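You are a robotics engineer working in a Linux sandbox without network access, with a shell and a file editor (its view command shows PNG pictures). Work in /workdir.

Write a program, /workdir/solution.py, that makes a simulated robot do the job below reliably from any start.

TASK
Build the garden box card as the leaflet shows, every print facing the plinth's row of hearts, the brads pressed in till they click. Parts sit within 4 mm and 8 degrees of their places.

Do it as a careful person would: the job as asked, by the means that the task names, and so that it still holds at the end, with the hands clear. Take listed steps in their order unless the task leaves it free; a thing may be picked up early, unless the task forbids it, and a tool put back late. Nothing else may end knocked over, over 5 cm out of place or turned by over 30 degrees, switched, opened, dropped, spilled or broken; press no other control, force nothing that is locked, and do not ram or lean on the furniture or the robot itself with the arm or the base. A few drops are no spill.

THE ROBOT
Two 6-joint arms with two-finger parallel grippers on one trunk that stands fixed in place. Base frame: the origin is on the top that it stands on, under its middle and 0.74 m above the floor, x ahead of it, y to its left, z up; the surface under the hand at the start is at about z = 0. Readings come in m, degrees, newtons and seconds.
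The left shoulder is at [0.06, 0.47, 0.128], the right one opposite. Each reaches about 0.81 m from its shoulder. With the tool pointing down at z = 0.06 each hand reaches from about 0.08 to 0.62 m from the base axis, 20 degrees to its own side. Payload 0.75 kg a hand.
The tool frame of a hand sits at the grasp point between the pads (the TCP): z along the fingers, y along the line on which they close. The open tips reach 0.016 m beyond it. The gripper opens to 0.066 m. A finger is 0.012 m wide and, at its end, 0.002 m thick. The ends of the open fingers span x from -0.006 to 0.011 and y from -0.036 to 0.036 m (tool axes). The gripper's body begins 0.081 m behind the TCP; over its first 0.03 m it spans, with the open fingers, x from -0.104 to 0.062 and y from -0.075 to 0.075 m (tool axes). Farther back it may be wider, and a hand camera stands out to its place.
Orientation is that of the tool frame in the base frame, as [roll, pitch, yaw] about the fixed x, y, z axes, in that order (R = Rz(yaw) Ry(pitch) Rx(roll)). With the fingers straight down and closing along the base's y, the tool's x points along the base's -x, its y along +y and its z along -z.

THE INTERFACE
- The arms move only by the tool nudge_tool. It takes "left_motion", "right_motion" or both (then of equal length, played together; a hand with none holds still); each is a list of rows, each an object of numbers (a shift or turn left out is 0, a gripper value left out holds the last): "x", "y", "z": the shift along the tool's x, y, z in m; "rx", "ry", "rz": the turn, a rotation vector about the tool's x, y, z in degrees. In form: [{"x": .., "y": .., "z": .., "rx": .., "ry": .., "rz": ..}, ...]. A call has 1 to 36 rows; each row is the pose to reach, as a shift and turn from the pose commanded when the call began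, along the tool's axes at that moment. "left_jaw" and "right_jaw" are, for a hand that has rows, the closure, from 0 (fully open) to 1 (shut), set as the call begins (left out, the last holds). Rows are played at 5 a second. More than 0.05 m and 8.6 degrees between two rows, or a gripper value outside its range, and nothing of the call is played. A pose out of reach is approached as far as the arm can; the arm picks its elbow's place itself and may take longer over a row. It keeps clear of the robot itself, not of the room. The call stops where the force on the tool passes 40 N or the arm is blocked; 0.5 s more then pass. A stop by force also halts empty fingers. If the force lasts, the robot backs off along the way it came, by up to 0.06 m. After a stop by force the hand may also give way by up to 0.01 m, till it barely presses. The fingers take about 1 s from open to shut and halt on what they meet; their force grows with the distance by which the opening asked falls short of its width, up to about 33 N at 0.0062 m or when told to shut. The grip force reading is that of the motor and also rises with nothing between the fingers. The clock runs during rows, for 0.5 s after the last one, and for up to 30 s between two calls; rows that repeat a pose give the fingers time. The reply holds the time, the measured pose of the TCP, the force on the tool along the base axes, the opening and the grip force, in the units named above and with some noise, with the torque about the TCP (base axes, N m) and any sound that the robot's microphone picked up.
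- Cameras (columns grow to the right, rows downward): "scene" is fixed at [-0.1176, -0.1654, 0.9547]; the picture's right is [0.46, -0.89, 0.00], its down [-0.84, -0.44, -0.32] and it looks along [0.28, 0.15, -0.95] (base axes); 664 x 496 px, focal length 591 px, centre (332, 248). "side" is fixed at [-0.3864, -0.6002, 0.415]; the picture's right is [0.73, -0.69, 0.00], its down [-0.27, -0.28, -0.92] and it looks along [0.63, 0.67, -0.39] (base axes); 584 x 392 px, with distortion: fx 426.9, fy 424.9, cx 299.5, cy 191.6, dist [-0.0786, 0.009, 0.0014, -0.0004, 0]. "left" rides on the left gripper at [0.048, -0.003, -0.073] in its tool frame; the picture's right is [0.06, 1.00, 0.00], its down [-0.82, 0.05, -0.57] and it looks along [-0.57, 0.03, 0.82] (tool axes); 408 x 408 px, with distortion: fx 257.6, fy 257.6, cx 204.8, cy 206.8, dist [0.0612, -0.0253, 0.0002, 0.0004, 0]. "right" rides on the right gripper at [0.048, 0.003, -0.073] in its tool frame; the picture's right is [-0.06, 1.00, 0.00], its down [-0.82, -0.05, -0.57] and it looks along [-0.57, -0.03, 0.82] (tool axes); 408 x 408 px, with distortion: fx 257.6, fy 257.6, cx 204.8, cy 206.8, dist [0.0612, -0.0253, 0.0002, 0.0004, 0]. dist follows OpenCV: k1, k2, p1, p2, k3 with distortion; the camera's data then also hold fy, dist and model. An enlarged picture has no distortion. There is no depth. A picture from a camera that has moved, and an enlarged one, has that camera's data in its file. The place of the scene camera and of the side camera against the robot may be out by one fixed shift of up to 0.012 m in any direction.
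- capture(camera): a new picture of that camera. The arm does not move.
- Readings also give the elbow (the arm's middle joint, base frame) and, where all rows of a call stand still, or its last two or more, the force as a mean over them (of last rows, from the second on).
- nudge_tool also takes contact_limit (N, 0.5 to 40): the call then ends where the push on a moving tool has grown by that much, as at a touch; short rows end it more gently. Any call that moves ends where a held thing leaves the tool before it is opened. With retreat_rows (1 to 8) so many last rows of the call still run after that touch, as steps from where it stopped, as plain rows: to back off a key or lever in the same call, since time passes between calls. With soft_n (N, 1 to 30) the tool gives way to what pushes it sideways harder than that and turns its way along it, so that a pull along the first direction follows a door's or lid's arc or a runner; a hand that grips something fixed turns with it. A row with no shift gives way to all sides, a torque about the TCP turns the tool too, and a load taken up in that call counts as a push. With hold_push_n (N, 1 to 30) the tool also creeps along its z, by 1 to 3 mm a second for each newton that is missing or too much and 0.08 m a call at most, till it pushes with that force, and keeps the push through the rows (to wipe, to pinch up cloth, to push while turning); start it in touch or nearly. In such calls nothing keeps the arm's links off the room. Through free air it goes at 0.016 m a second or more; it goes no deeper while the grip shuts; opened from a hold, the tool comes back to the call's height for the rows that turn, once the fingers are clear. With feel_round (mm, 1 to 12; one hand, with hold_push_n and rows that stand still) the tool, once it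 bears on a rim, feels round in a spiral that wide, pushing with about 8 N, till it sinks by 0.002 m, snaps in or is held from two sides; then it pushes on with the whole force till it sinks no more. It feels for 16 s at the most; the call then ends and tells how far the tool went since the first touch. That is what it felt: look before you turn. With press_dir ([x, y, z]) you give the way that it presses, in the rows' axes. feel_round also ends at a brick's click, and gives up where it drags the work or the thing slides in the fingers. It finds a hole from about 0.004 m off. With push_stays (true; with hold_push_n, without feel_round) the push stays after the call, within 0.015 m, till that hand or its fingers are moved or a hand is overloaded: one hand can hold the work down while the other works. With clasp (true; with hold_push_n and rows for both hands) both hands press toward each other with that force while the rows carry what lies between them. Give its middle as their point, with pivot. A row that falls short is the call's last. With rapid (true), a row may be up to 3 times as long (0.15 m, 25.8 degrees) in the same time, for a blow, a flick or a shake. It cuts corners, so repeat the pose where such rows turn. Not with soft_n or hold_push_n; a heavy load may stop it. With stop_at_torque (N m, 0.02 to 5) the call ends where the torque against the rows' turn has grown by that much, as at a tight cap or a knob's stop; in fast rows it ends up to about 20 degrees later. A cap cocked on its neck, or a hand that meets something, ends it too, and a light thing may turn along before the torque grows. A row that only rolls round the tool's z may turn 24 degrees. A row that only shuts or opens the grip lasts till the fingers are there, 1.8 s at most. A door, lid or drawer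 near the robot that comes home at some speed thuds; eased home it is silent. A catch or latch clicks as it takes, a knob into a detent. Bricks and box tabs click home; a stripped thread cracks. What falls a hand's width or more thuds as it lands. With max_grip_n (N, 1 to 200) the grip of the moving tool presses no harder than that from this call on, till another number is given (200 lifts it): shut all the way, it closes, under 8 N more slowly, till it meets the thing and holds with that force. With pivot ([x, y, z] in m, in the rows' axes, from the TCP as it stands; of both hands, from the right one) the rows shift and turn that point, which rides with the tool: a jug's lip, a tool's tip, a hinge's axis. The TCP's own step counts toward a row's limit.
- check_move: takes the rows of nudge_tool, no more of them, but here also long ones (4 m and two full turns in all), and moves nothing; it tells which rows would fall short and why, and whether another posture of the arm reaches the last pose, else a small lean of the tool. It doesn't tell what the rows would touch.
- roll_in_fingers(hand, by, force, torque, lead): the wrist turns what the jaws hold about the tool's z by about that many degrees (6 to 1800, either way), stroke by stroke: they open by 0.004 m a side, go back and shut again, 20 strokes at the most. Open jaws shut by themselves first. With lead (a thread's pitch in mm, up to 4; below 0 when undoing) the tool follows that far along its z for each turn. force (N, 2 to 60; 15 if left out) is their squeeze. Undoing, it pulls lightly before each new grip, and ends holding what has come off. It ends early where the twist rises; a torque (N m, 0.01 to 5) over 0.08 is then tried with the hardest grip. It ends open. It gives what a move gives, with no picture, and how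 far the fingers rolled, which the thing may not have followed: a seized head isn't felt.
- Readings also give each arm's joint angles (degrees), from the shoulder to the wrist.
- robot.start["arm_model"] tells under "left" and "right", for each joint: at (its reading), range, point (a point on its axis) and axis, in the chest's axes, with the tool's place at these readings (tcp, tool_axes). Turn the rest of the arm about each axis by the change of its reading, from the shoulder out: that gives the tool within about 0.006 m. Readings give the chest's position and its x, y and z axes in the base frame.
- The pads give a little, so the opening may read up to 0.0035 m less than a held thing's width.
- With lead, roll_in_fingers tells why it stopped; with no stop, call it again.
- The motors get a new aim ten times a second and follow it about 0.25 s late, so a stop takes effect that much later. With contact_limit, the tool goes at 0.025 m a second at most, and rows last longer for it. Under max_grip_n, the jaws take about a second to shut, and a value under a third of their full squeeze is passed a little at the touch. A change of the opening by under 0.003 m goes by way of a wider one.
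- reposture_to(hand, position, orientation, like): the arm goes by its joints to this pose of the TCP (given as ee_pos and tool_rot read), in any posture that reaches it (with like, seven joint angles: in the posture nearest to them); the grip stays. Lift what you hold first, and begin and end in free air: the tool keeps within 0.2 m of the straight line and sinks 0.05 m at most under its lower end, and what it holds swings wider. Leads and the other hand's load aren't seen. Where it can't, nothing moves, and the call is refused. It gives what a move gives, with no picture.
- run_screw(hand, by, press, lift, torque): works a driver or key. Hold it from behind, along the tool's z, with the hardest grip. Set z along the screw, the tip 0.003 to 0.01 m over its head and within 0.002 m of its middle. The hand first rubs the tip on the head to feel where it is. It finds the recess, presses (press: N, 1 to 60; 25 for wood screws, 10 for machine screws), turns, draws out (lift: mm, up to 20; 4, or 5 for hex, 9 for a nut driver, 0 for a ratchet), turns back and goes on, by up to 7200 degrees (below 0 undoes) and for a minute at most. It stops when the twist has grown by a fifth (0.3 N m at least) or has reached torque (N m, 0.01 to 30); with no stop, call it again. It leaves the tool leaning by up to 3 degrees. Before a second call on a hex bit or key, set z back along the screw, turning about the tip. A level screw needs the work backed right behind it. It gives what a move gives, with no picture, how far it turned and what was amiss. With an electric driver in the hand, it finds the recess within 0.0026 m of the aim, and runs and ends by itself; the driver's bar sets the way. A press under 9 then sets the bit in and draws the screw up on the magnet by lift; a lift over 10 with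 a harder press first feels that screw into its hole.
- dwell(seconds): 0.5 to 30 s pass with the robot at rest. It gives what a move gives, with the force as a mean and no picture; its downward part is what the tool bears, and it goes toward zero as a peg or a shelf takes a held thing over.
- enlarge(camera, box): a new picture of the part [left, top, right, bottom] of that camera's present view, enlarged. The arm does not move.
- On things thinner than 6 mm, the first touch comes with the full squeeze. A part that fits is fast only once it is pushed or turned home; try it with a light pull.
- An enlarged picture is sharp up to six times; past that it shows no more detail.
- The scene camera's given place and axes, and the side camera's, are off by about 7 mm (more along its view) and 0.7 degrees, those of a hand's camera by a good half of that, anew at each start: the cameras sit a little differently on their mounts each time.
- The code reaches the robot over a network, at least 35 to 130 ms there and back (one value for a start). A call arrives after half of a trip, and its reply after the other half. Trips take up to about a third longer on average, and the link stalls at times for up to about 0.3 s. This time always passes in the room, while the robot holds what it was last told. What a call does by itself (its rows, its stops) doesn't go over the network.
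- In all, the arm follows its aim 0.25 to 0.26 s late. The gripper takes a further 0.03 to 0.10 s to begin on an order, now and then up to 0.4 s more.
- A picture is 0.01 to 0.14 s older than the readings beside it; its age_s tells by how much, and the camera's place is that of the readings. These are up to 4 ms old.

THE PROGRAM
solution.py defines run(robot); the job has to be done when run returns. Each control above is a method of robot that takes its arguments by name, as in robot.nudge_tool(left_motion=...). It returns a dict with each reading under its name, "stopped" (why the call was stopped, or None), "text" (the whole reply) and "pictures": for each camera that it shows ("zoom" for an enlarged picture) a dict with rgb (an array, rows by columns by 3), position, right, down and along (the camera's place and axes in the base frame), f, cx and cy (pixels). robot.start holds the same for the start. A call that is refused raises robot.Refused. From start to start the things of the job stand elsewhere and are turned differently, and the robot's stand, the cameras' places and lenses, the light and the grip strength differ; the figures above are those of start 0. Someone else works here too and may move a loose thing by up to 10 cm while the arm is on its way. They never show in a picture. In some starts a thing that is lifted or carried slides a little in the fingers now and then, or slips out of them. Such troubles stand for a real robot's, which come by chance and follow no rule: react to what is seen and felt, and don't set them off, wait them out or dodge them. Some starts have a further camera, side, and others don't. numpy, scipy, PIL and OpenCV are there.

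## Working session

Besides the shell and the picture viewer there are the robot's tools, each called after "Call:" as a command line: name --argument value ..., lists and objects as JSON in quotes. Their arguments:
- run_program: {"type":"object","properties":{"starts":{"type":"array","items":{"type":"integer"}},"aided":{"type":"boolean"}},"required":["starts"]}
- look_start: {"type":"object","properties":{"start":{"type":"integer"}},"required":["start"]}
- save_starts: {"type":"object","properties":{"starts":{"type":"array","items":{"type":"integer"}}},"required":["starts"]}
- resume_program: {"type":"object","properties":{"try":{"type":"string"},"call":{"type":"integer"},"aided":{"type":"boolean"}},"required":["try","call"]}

Start 0 reads:
time_s: 0.0
left_ee_pos: [0.3435, 0.0798, 0.2135]
left_tool_rot: [179.3, -0.6, 179.7]
left_force: [0.5, -0.6, -0.2]
left_ft_torque: [0.01, 0.0, 0.01]
left_finger_gap: 0.066
left_gripper_force: 0.0
left_joint angles: [54.0, 26.9, 0.0, 54.5, 0.1, 99.5, 53.6]
left_elbow: [0.1712, 0.3172, 0.3692]
right_ee_pos: [0.3187, -0.1525, 0.2481]
right_tool_rot: [-179.4, -0.5, -179.7]
right_force: [-0.3, 0.8, -0.3]
right_ft_torque: [0.0, 0.02, 0.03]
right_finger_gap: 0.066
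right_gripper_force: 0.2
right_joint angles: [50.8, 10.7, 0.0, 72.4, 0.1, 97.7, 50.5]
right_elbow: [0.132, -0.3812, 0.4119]
chest position: [0.0001, 0.0, 0.1279]
chest axes: [[1.0, 0.0004, 0.0], [-0.0004, 1.0, 0.0], [0.0, 0.0, 1.0]]
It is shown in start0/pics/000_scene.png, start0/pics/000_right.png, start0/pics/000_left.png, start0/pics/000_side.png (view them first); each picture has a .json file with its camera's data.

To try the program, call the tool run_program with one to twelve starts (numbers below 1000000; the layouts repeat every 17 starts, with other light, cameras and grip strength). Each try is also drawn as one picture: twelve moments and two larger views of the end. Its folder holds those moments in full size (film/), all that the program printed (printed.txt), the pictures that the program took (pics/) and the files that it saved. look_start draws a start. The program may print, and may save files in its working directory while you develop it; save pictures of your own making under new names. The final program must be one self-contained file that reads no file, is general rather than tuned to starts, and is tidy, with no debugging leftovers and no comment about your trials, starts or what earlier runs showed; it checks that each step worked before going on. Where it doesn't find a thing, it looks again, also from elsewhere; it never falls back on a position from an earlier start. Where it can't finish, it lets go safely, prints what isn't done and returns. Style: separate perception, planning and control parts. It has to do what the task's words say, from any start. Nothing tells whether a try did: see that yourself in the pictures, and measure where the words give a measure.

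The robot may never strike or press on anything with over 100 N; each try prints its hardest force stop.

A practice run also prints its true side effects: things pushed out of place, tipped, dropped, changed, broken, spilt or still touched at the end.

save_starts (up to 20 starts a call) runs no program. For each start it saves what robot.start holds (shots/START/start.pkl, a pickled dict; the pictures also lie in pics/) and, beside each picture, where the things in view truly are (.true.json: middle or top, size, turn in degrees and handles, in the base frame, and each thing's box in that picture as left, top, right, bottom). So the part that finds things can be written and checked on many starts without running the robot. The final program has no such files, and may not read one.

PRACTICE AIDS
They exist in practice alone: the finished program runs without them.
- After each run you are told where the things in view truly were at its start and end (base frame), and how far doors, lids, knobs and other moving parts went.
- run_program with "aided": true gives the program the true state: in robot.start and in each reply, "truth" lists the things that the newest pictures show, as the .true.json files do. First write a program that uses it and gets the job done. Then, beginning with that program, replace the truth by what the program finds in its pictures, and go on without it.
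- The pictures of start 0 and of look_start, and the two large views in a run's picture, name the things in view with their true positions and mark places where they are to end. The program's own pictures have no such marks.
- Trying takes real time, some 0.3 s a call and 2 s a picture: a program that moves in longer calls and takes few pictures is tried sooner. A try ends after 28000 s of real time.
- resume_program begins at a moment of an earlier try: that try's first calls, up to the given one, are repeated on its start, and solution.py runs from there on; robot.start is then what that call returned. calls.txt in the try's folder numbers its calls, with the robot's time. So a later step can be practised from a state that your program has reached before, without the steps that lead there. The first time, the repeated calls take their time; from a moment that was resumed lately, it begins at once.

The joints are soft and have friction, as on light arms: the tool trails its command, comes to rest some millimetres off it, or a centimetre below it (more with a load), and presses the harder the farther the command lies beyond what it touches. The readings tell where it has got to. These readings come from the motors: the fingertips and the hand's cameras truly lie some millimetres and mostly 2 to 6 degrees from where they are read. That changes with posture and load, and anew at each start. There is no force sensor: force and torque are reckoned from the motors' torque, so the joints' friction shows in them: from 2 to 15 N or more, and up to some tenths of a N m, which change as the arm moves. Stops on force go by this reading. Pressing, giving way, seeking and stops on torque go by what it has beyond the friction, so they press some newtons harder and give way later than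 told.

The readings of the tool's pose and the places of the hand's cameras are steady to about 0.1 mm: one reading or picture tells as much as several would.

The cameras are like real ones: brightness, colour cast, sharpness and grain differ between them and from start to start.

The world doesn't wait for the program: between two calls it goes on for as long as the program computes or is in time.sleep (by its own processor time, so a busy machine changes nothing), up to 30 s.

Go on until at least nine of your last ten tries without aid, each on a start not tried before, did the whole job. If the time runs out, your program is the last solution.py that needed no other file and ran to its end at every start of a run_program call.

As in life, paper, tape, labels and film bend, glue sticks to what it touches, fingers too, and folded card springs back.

```bash
cd /workdir; ls -laR . | head -50; for f in start0/pics/*.json; do echo $f; cat $f; echo; done; nproc; free -g; python3 -c "import cv2, scipy, numpy; print(cv2.__version__, scipy.__version__, numpy.__version__)"; pip list 2>/dev/null
```

```text
.:
total 16
drwxr-xr-x  4 agent agent 4096 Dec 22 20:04 .
drwxr-xr-x 22 root  root  4096 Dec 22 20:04 ..
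drwxr-xr-x  2 agent agent 4096 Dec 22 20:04 pics
drwxr-xr-x  3 agent agent 4096 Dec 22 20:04 start0

./pics:
total 8
drwxr-xr-x 2 agent agent 4096 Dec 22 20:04 .
drwxr-xr-x 4 agent agent 4096 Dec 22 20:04 ..

./start0:
total 12
drwxr-xr-x 3 agent agent 4096 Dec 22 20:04 .
drwxr-xr-x 4 agent agent 4096 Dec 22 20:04 ..
drwxr-xr-x 2 agent agent 4096 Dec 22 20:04 pics

./start0/pics:
total 1384
drwxr-xr-x 2 agent agent   4096 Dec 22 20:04 .
drwxr-xr-x 3 agent agent   4096 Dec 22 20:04 ..
-rw-r--r-- 1 agent agent    273 Jan  1  1970 000_left.json
-rw-r--r-- 1 agent agent 226843 Jan  1  1970 000_left.png
-rw-r--r-- 1 agent agent    278 Jan  1  1970 000_right.json
-rw-r--r-- 1 agent agent 237579 Jan  1  1970 000_right.png
-rw-r--r-- 1 agent agent    200 Jan  1  1970 000_scene.json
-rw-r--r-- 1 agent agent 579285 Jan  1  1970 000_scene.png
-rw-r--r-- 1 agent agent    275 Jan  1  1970 000_side.json
-rw-r--r-- 1 agent agent 336974 Jan  1  1970 000_side.png
start0/pics/000_left.json
{"position": [0.2962, 0.0764, 0.287], "right": [-0.053, 0.9986, 0.0126], "down": [0.8229, 0.0366, 0.567], "along": [0.5658, 0.0404, -0.8236], "f": 257.6, "cx": 204.8, "cy": 206.8, "fy": 257.6, "dist": [0.0612, -0.0253, 0.0002, 0.0004, 0], "model": "radial", "age_s": 0.027}
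start0/pics/000_right.json
{"position": [0.271, -0.1487, 0.3219], "right": [0.0555, 0.9984, -0.0103], "down": [0.8219, -0.0398, 0.5684], "along": [0.5671, -0.0399, -0.8227], "f": 257.6, "cx": 204.8, "cy": 206.8, "fy": 257.6, "dist": [0.0612, -0.0253, 0.0002, 0.0004, 0], "model": "radial", "age_s": 0.043}
start0/pics/000_scene.json
{"position": [-0.1176, -0.1654, 0.9547], "right": [0.4634, -0.8861, 0.0], "down": [-0.8408, -0.4397, -0.3157], "along": [0.2797, 0.1463, -0.9489], "f": 591.0, "cx": 332.0, "cy": 248.0, "age_s": 0.107}
start0/pics/000_side.json
{"position": [-0.3864, -0.6002, 0.415], "right": [0.7263, -0.6874, 0.0], "down": [-0.268, -0.2832, -0.9209], "along": [0.633, 0.6688, -0.3899], "f": 426.9, "cx": 299.5, "cy": 191.6, "fy": 424.9, "dist": [-0.0786, 0.009, 0.0014, -0.0004, 0], "model": "radial", "age_s": 0.069}
2
               total        used        free      shared  buff/cache   available
Mem:               3           0           3           0           0           3
Swap:              0           0           0
4.12.0 1.16.1 2.3.5
```

View /workdir/start0/pics/000_scene.png

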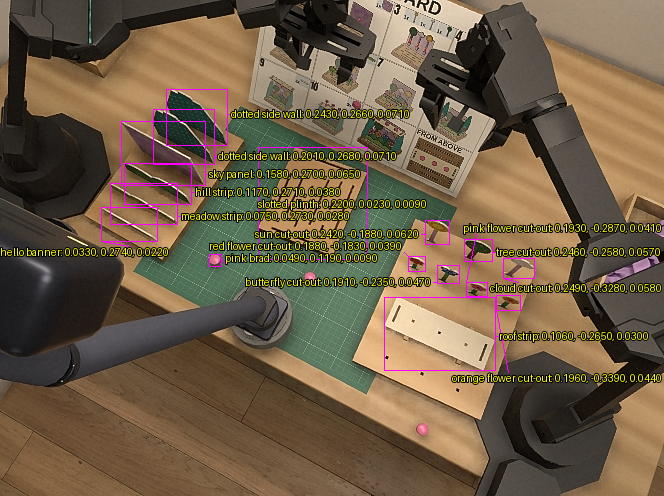

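View /workdir/start0/pics/000_right.png

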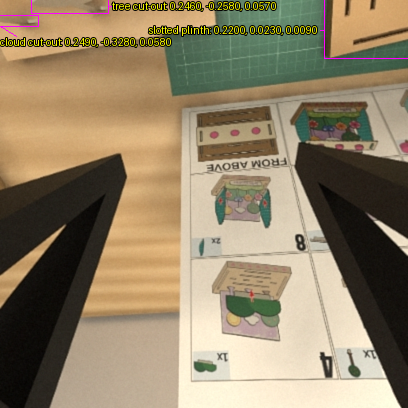

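View /workdir/start0/pics/000_left.png

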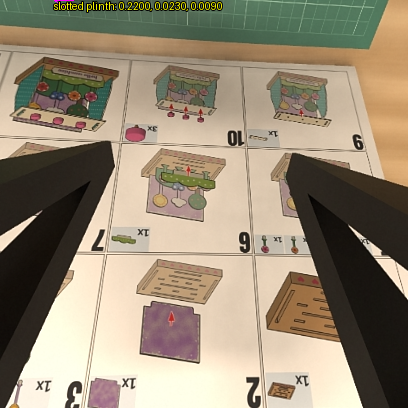

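View /workdir/start0/pics/000_side.png

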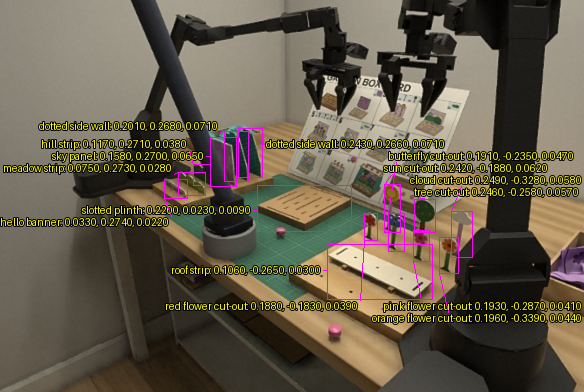

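Call:
save_starts --starts '[0,1,2,3,4,5,6,7,8,9,10,11,12,13,14,15,16]'

```text
shots/0: start.pkl, pics/000_scene.true.json, pics/000_right.true.json, pics/000_left.true.json, pics/000_side.true.json
shots/1: start.pkl, pics/000_scene.true.json, pics/000_right.true.json, pics/000_left.true.json, pics/000_side.true.json
shots/2: start.pkl, pics/000_scene.true.json, pics/000_right.true.json, pics/000_left.true.json, pics/000_side.true.json
shots/3: start.pkl, pics/000_scene.true.json, pics/000_right.true.json, pics/000_left.true.json, pics/000_side.true.json
shots/4: start.pkl, pics/000_scene.true.json, pics/000_right.true.json, pics/000_left.true.json, pics/000_side.true.json
shots/5: start.pkl, pics/000_scene.true.json, pics/000_right.true.json, pics/000_left.true.json, pics/000_side.true.json
shots/6: start.pkl, pics/000_scene.true.json, pics/000_right.true.json, pics/000_left.true.json, pics/000_side.true.json
shots/7: start.pkl, pics/000_scene.true.json, pics/000_right.true.json, pics/000_left.true.json, pics/000_side.true.json
shots/8: start.pkl, pics/000_scene.true.json, pics/000_right.true.json, pics/000_left.true.json, pics/000_side.true.json
shots/9: start.pkl, pics/000_scene.true.json, pics/000_right.true.json, pics/000_left.true.json, pics/000_side.true.json
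shots/10: start.pkl, pics/000_scene.true.json, pics/000_right.true.json, pics/000_left.true.json, pics/000_side.true.json
shots/11: start.pkl, pics/000_scene.true.json, pics/000_right.true.json, pics/000_left.true.json, pics/000_side.true.json
shots/12: start.pkl, pics/000_scene.true.json, pics/000_right.true.json, pics/000_left.true.json, pics/000_side.true.json
shots/13: start.pkl, pics/000_scene.true.json, pics/000_right.true.json, pics/000_left.true.json, pics/000_side.true.json
shots/14: start.pkl, pics/000_scene.true.json, pics/000_right.true.json, pics/000_left.true.json, pics/000_side.true.json
shots/15: start.pkl, pics/000_scene.true.json, pics/000_right.true.json, pics/000_left.true.json, pics/000_side.true.json
shots/16: start.pkl, pics/000_scene.true.json, pics/000_right.true.json, pics/000_left.true.json, pics/000_side.true.json
```

```bash
cd /workdir; ls -la shots/0 shots/0/pics; cat shots/0/pics/000_scene.true.json; echo; python3 -c "
import pickle
d=pickle.load(open('shots/0/start.pkl','rb'))
for k,v in d.items():
    if k=='pictures':
        for c,p in v.items(): print(c,{a:(b if a!='rgb' else b.shape) for a,b in p.items()})
    else: print(k,repr(v))
"
```

```text
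shots/0:
total 2632
drwxr-xr-x  3 agent agent    4096 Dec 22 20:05 .
drwxr-xr-x 19 agent agent    4096 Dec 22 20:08 ..
drwxr-xr-x  2 agent agent    4096 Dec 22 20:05 pics
-rw-r--r--  1 agent agent 2678944 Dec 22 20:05 start.pkl

shots/0/pics:
total 1384
drwxr-xr-x 2 agent agent   4096 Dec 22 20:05 .
drwxr-xr-x 3 agent agent   4096 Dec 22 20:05 ..
-rw-r--r-- 1 agent agent    273 Jan  1  1970 000_left.json
-rw-r--r-- 1 agent agent 234683 Jan  1  1970 000_left.png
-rw-r--r-- 1 agent agent   2395 Jan  1  1970 000_left.true.json
-rw-r--r-- 1 agent agent    278 Jan  1  1970 000_right.json
-rw-r--r-- 1 agent agent 243262 Jan  1  1970 000_right.png
-rw-r--r-- 1 agent agent   2449 Jan  1  1970 000_right.true.json
-rw-r--r-- 1 agent agent    200 Jan  1  1970 000_scene.json
-rw-r--r-- 1 agent agent 565240 Jan  1  1970 000_scene.png
-rw-r--r-- 1 agent agent   2834 Jan  1  1970 000_scene.true.json
-rw-r--r-- 1 agent agent    275 Jan  1  1970 000_side.json
-rw-r--r-- 1 agent agent 326679 Jan  1  1970 000_side.png
-rw-r--r-- 1 agent agent   2806 Jan  1  1970 000_side.true.json
{"time_s": 0.0, "things": [{"name": "slotted plinth", "centre": [0.22, 0.023, 0.009], "size": [0.164, 0.136, 0.018], "yaw": -174.0, "tilt": 0, "foot_top_z": [0.0, 0.018], "box": [258, 147, 367, 259]}, {"name": "sky panel", "centre": [0.158, 0.27, 0.065], "size": [0.132, 0.002, 0.118], "yaw": -92.0, "tilt": 2, "foot_top_z": [0.006, 0.124], "box": [121, 121, 205, 185]}, {"name": "tree cut-out", "centre": [0.246, -0.258, 0.057], "size": [0.042, 0.002, 0.101], "yaw": -87.0, "tilt": 2, "foot_top_z": [0.006, 0.107], "box": [464, 239, 492, 261]}, {"name": "cloud cut-out", "centre": [0.249, -0.328, 0.058], "size": [0.036, 0.002, 0.103], "yaw": -87.0, "tilt": 2, "foot_top_z": [0.006, 0.109], "box": [503, 258, 534, 278]},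 {"name": "sun cut-out", "centre": [0.242, -0.188, 0.062], "size": [0.034, 0.002, 0.111], "yaw": -87.0, "tilt": 2, "foot_top_z": [0.006, 0.117], "box": [425, 220, 449, 244]}, {"name": "hill strip", "centre": [0.117, 0.271, 0.038], "size": [0.132, 0.002, 0.064], "yaw": -92.0, "tilt": 0, "foot_top_z": [0.006, 0.07], "box": [124, 163, 191, 204]}, {"name": "pink flower cut-out", "centre": [0.193, -0.287, 0.041], "size": [0.027, 0.002, 0.07], "yaw": -87.0, "tilt": 0, "foot_top_z": [0.006, 0.076], "box": [466, 282, 487, 296]}, {"name": "orange flower cut-out", "centre": [0.196, -0.339, 0.044], "size": [0.027, 0.002, 0.076], "yaw": -87.0, "tilt": 0, "foot_top_z": [0.006, 0.082], "box": [496, 295, 520, 310]}, {"name": "butterfly cut-out", "centre": [0.191, -0.235, 0.047], "size": [0.03, 0.002, 0.081], "yaw": -87.0, "tilt": 0, "foot_top_z": [0.006, 0.087], "box": [437, 265, 459, 283]}, {"name": "red flower cut-out", "centre": [0.188, -0.183, 0.039], "size": [0.027, 0.002, 0.066], "yaw": -87.0, "tilt": 0, "foot_top_z": [0.006, 0.073], "box": [408, 256, 425, 271]}, {"name": "meadow strip", "centre": [0.075, 0.273, 0.028], "size": [0.132, 0.002, 0.043], "yaw": -92.0, "tilt": 0, "foot_top_z": [0.006, 0.049], "box": [110, 183, 177, 224]}, {"name": "hello banner", "centre": [0.033, 0.274, 0.022], "size": [0.112, 0.002, 0.032], "yaw": -92.0, "tilt": 0, "foot_top_z": [0.006, 0.038], "box": [101, 207, 157, 241]}, {"name": "dotted side wall", "centre": [0.201, 0.268, 0.071], "size": [0.116, 0.002, 0.13], "yaw": -92.0, "tilt": 0, "foot_top_z": [0.006, 0.136], "box": [153, 109, 214, 164]}, {"name": "dotted side wall", "centre": [0.243, 0.266, 0.071], "size": [0.116, 0.002, 0.13], "yaw": -92.0, "tilt": 0, "foot_top_z": [0.006, 0.136], "box": [166, 89, 227, 145]}, {"name": "roof strip", "centre":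 [0.106, -0.265, 0.03], "size": [0.168, 0.052, 0.003], "yaw": -87.0, "tilt": 0, "foot_top_z": [0.028, 0.031], "box": [384, 297, 495, 370]}, {"name": "pink brad", "centre": [0.049, 0.119, 0.009], "size": [0.018, 0.018, 0.018], "yaw": -52.0, "tilt": 0, "foot_top_z": [0.0, 0.018], "box": [209, 254, 221, 266]}]}
stopped None
text 'time_s: 0.0\nleft_ee_pos: [0.3435, 0.0798, 0.2135]\nleft_tool_rot: [179.3, -0.6, 179.7]\nleft_force: [0.5, -0.6, -0.2]\nleft_ft_torque: [0.01, 0.0, 0.01]\nleft_finger_gap: 0.066\nleft_gripper_force: 0.0\nleft_joint angles: [54.0, 26.9, 0.0, 54.5, 0.1, 99.5, 53.6]\nleft_elbow: [0.1712, 0.3172, 0.3692]\nright_ee_pos: [0.3187, -0.1525, 0.2481]\nright_tool_rot: [-179.4, -0.5, -179.7]\nright_force: [-0.3, 0.8, -0.3]\nright_ft_torque: [0.0, 0.02, 0.03]\nright_finger_gap: 0.066\nright_gripper_force: 0.2\nright_joint angles: [50.8, 10.7, 0.0, 72.4, 0.1, 97.7, 50.5]\nright_elbow: [0.132, -0.3812, 0.4119]\nchest position: [0.0001, 0.0, 0.1279]\nchest axes: [[1.0, 0.0004, 0.0], [-0.0004, 1.0, 0.0], [0.0, 0.0, 1.0]]'
time_s 0.0
left_ee_pos [0.3435, 0.0798, 0.2135]
left_tool_rot [179.3, -0.6, 179.7]
left_force [0.5, -0.6, -0.2]
left_ft_torque [0.01, 0.0, 0.01]
left_finger_gap 0.066
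left_gripper_force 0.0
left_joint angles [54.0, 26.9, 0.0, 54.5, 0.1, 99.5, 53.6]
left_elbow [0.1712, 0.3172, 0.3692]
right_ee_pos [0.3187, -0.1525, 0.2481]
right_tool_rot [-179.4, -0.5, -179.7]
right_force [-0.3, 0.8, -0.3]
right_ft_torque [0.0, 0.02, 0.03]
right_finger_gap 0.066
right_gripper_force 0.2
right_joint angles [50.8, 10.7, 0.0, 72.4, 0.1, 97.7, 50.5]
right_elbow [0.132, -0.3812, 0.4119]
chest position [0.0001, 0.0, 0.1279]
chest axes [[1.0, 0.0004, 0.0], [-0.0004, 1.0, 0.0], [0.0, 0.0, 1.0]]
scene {'position': array([-0.1176, -0.1654,  0.9547]), 'right': array([ 0.4634, -0.8861,  0.    ]), 'down': array([-0.8408, -0.4397, -0.3157]), 'along': array([ 0.2797,  0.1463, -0.9489]), 'f': 591.0, 'cx': 332.0, 'cy': 248.0, 'age_s': 0.107, 'rgb': (496, 664, 3)}
right {'position': array([ 0.271 , -0.1487,  0.3219]), 'right': array([ 0.0555,  0.9984, -0.0103]), 'down': array([ 0.8219, -0.0398,  0.5684]), 'along': array([ 0.5671, -0.0399, -0.8227]), 'f': 257.6, 'cx': 204.8, 'cy': 206.8, 'fy': 257.6, 'dist': array([ 0.0612, -0.0253,  0.0002,  0.0004,  0.    ]), 'model': 'radial', 'age_s': 0.043, 'rgb': (408, 408, 3)}
left {'position': array([0.2962, 0.0764, 0.287 ]), 'right': array([-0.053 ,  0.9986,  0.0126]), 'down': array([0.8229, 0.0366, 0.567 ]), 'along': array([ 0.5658,  0.0404, -0.8236]), 'f': 257.6, 'cx': 204.8, 'cy': 206.8, 'fy': 257.6, 'dist': array([ 0.0612, -0.0253,  0.0002,  0.0004,  0.    ]), 'model': 'radial', 'age_s': 0.027, 'rgb': (408, 408, 3)}
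side {'position': array([-0.3864, -0.6002,  0.415 ]), 'right': array([ 0.7263, -0.6874,  0.    ]), 'down': array([-0.268 , -0.2832, -0.9209]), 'along': array([ 0.633 ,  0.6688, -0.3899]), 'f': 426.9, 'cx': 299.5, 'cy': 191.6, 'fy': 424.9, 'dist': array([-0.0786,  0.009 ,  0.0014, -0.0004,  0.    ]), 'model': 'radial', 'age_s': 0.069, 'rgb': (392, 584, 3)}
arm_model {'left': {'at': [53.99, 26.93, 0.0, 54.46, 0.14, 99.53, 53.62], 'range': [[-175.0, 175.0], [-104.0, 70.0], [0.0, 0.0], [2.0, 178.0], [-175.0, 175.0], [-105.0, 126.0], [-175.0, 175.0]], 'point': [[0.06, 0.47, -0.048], [0.06, 0.47, 0.0], [0.06, 0.47, 0.0], [0.1711, 0.3172, 0.2405], [0.2874, 0.1572, 0.2705], [0.3455, 0.0772, 0.2854], [0.3443, 0.0784, 0.1807]], 'axis': [[0.0, 0.0, -1.0], [0.8089, 0.588, 0.0], [0.0, 0.0, 0.0], [0.8089, 0.588, 0.0], [-0.5814, 0.7998, -0.1497], [0.8091, 0.5877, -0.0024], [0.0114, -0.0116, 0.9999]], 'slides': [False, False, False, False, False, False, False], 'tcp': [0.3433, 0.0796, 0.0857], 'tool_axes': [[-0.9999, 0.006, 0.0106], [0.0061, 0.9999, 0.0116], [-0.0106, 0.0116, -0.9999]]}, 'right': {'at': [50.81, 10.71, 0.0, 72.41, 0.06, 97.68, 50.47], 'range': [[-175.0, 175.0], [-104.0, 70.0], [0.0, 0.0], [2.0, 178.0], [-175.0, 175.0], [-105.0, 126.0], [-175.0, 175.0]], 'point': [[0.06, -0.47, -0.048], [0.06, -0.47, 0.0], [0.06, -0.47, 0.0], [0.1322, -0.3814, 0.2837], [0.2577, -0.2276, 0.3077], [0.3204, -0.1506, 0.3197], [0.3194, -0.1517, 0.215]], 'axis': [[0.0, 0.0, 1.0], [-0.775, 0.6319, 0.0], [0.0, 0.0, 0.0], [-0.775, 0.6319, 0.0], [0.6274, 0.7694, 0.1198], [-0.7751, 0.6318, 0.001], [-0.0095, -0.0101, -0.9999]], 'slides': [False, False, False, False, False, False, False], 'tcp': [0.3186, -0.1526, 0.12], 'tool_axes': [[-0.9999, -0.0053, 0.0088], [-0.0053, 0.9999, -0.0101], [-0.0087, -0.0101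, -0.9999]]}}
```

```bash
cd /workdir; mkdir -p v; cat > sheet.py <<'E'
import sys, cv2, numpy as np
def sheet(files,out,cols=3,scale=1.0,labels=None):
    ims=[cv2.imread(f) if isinstance(f,str) else f for f in files]
    ims=[cv2.resize(i,None,fx=scale,fy=scale,interpolation=cv2.INTER_CUBIC if scale>1 else cv2.INTER_AREA) for i in ims]
    h=max(i.shape[0] for i in ims); w=max(i.shape[1] for i in ims)
    rows=(len(ims)+cols-1)//cols
    S=np.zeros((rows*h,cols*w,3),np.uint8)
    for k,i in enumerate(ims):
        i=i.copy()
        lab=labels[k] if labels else (files[k].split('/')[-1][:-4] if isinstance(files[k],str) else str(k))
        cv2.putText(i,lab,(3,14),0,0.45,(0,0,0),3);cv2.putText(i,lab,(3,14),0,0.45,(0,255,255),1)
        S[k//cols*h:k//cols*h+i.shape[0],k%cols*w:k%cols*w+i.shape[1]]=i
    cv2.imwrite(out,S)
if __name__=='__main__':
    sheet(sys.argv[4:],sys.argv[1],int(sys.argv[2]),float(sys.argv[3]))
E
python3 -c "
from sheet import *
sheet([f'shots/{i}/pics/000_scene.png' for i in range(0,9)],'v/s0.png',3,1.0,[str(i) for i in range(9)])
sheet([f'shots/{i}/pics/000_scene.png' for i in range(9,17)],'v/s1.png',3,1.0,[str(i) for i in range(9,17)])
"
```

```text
(no output)
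```

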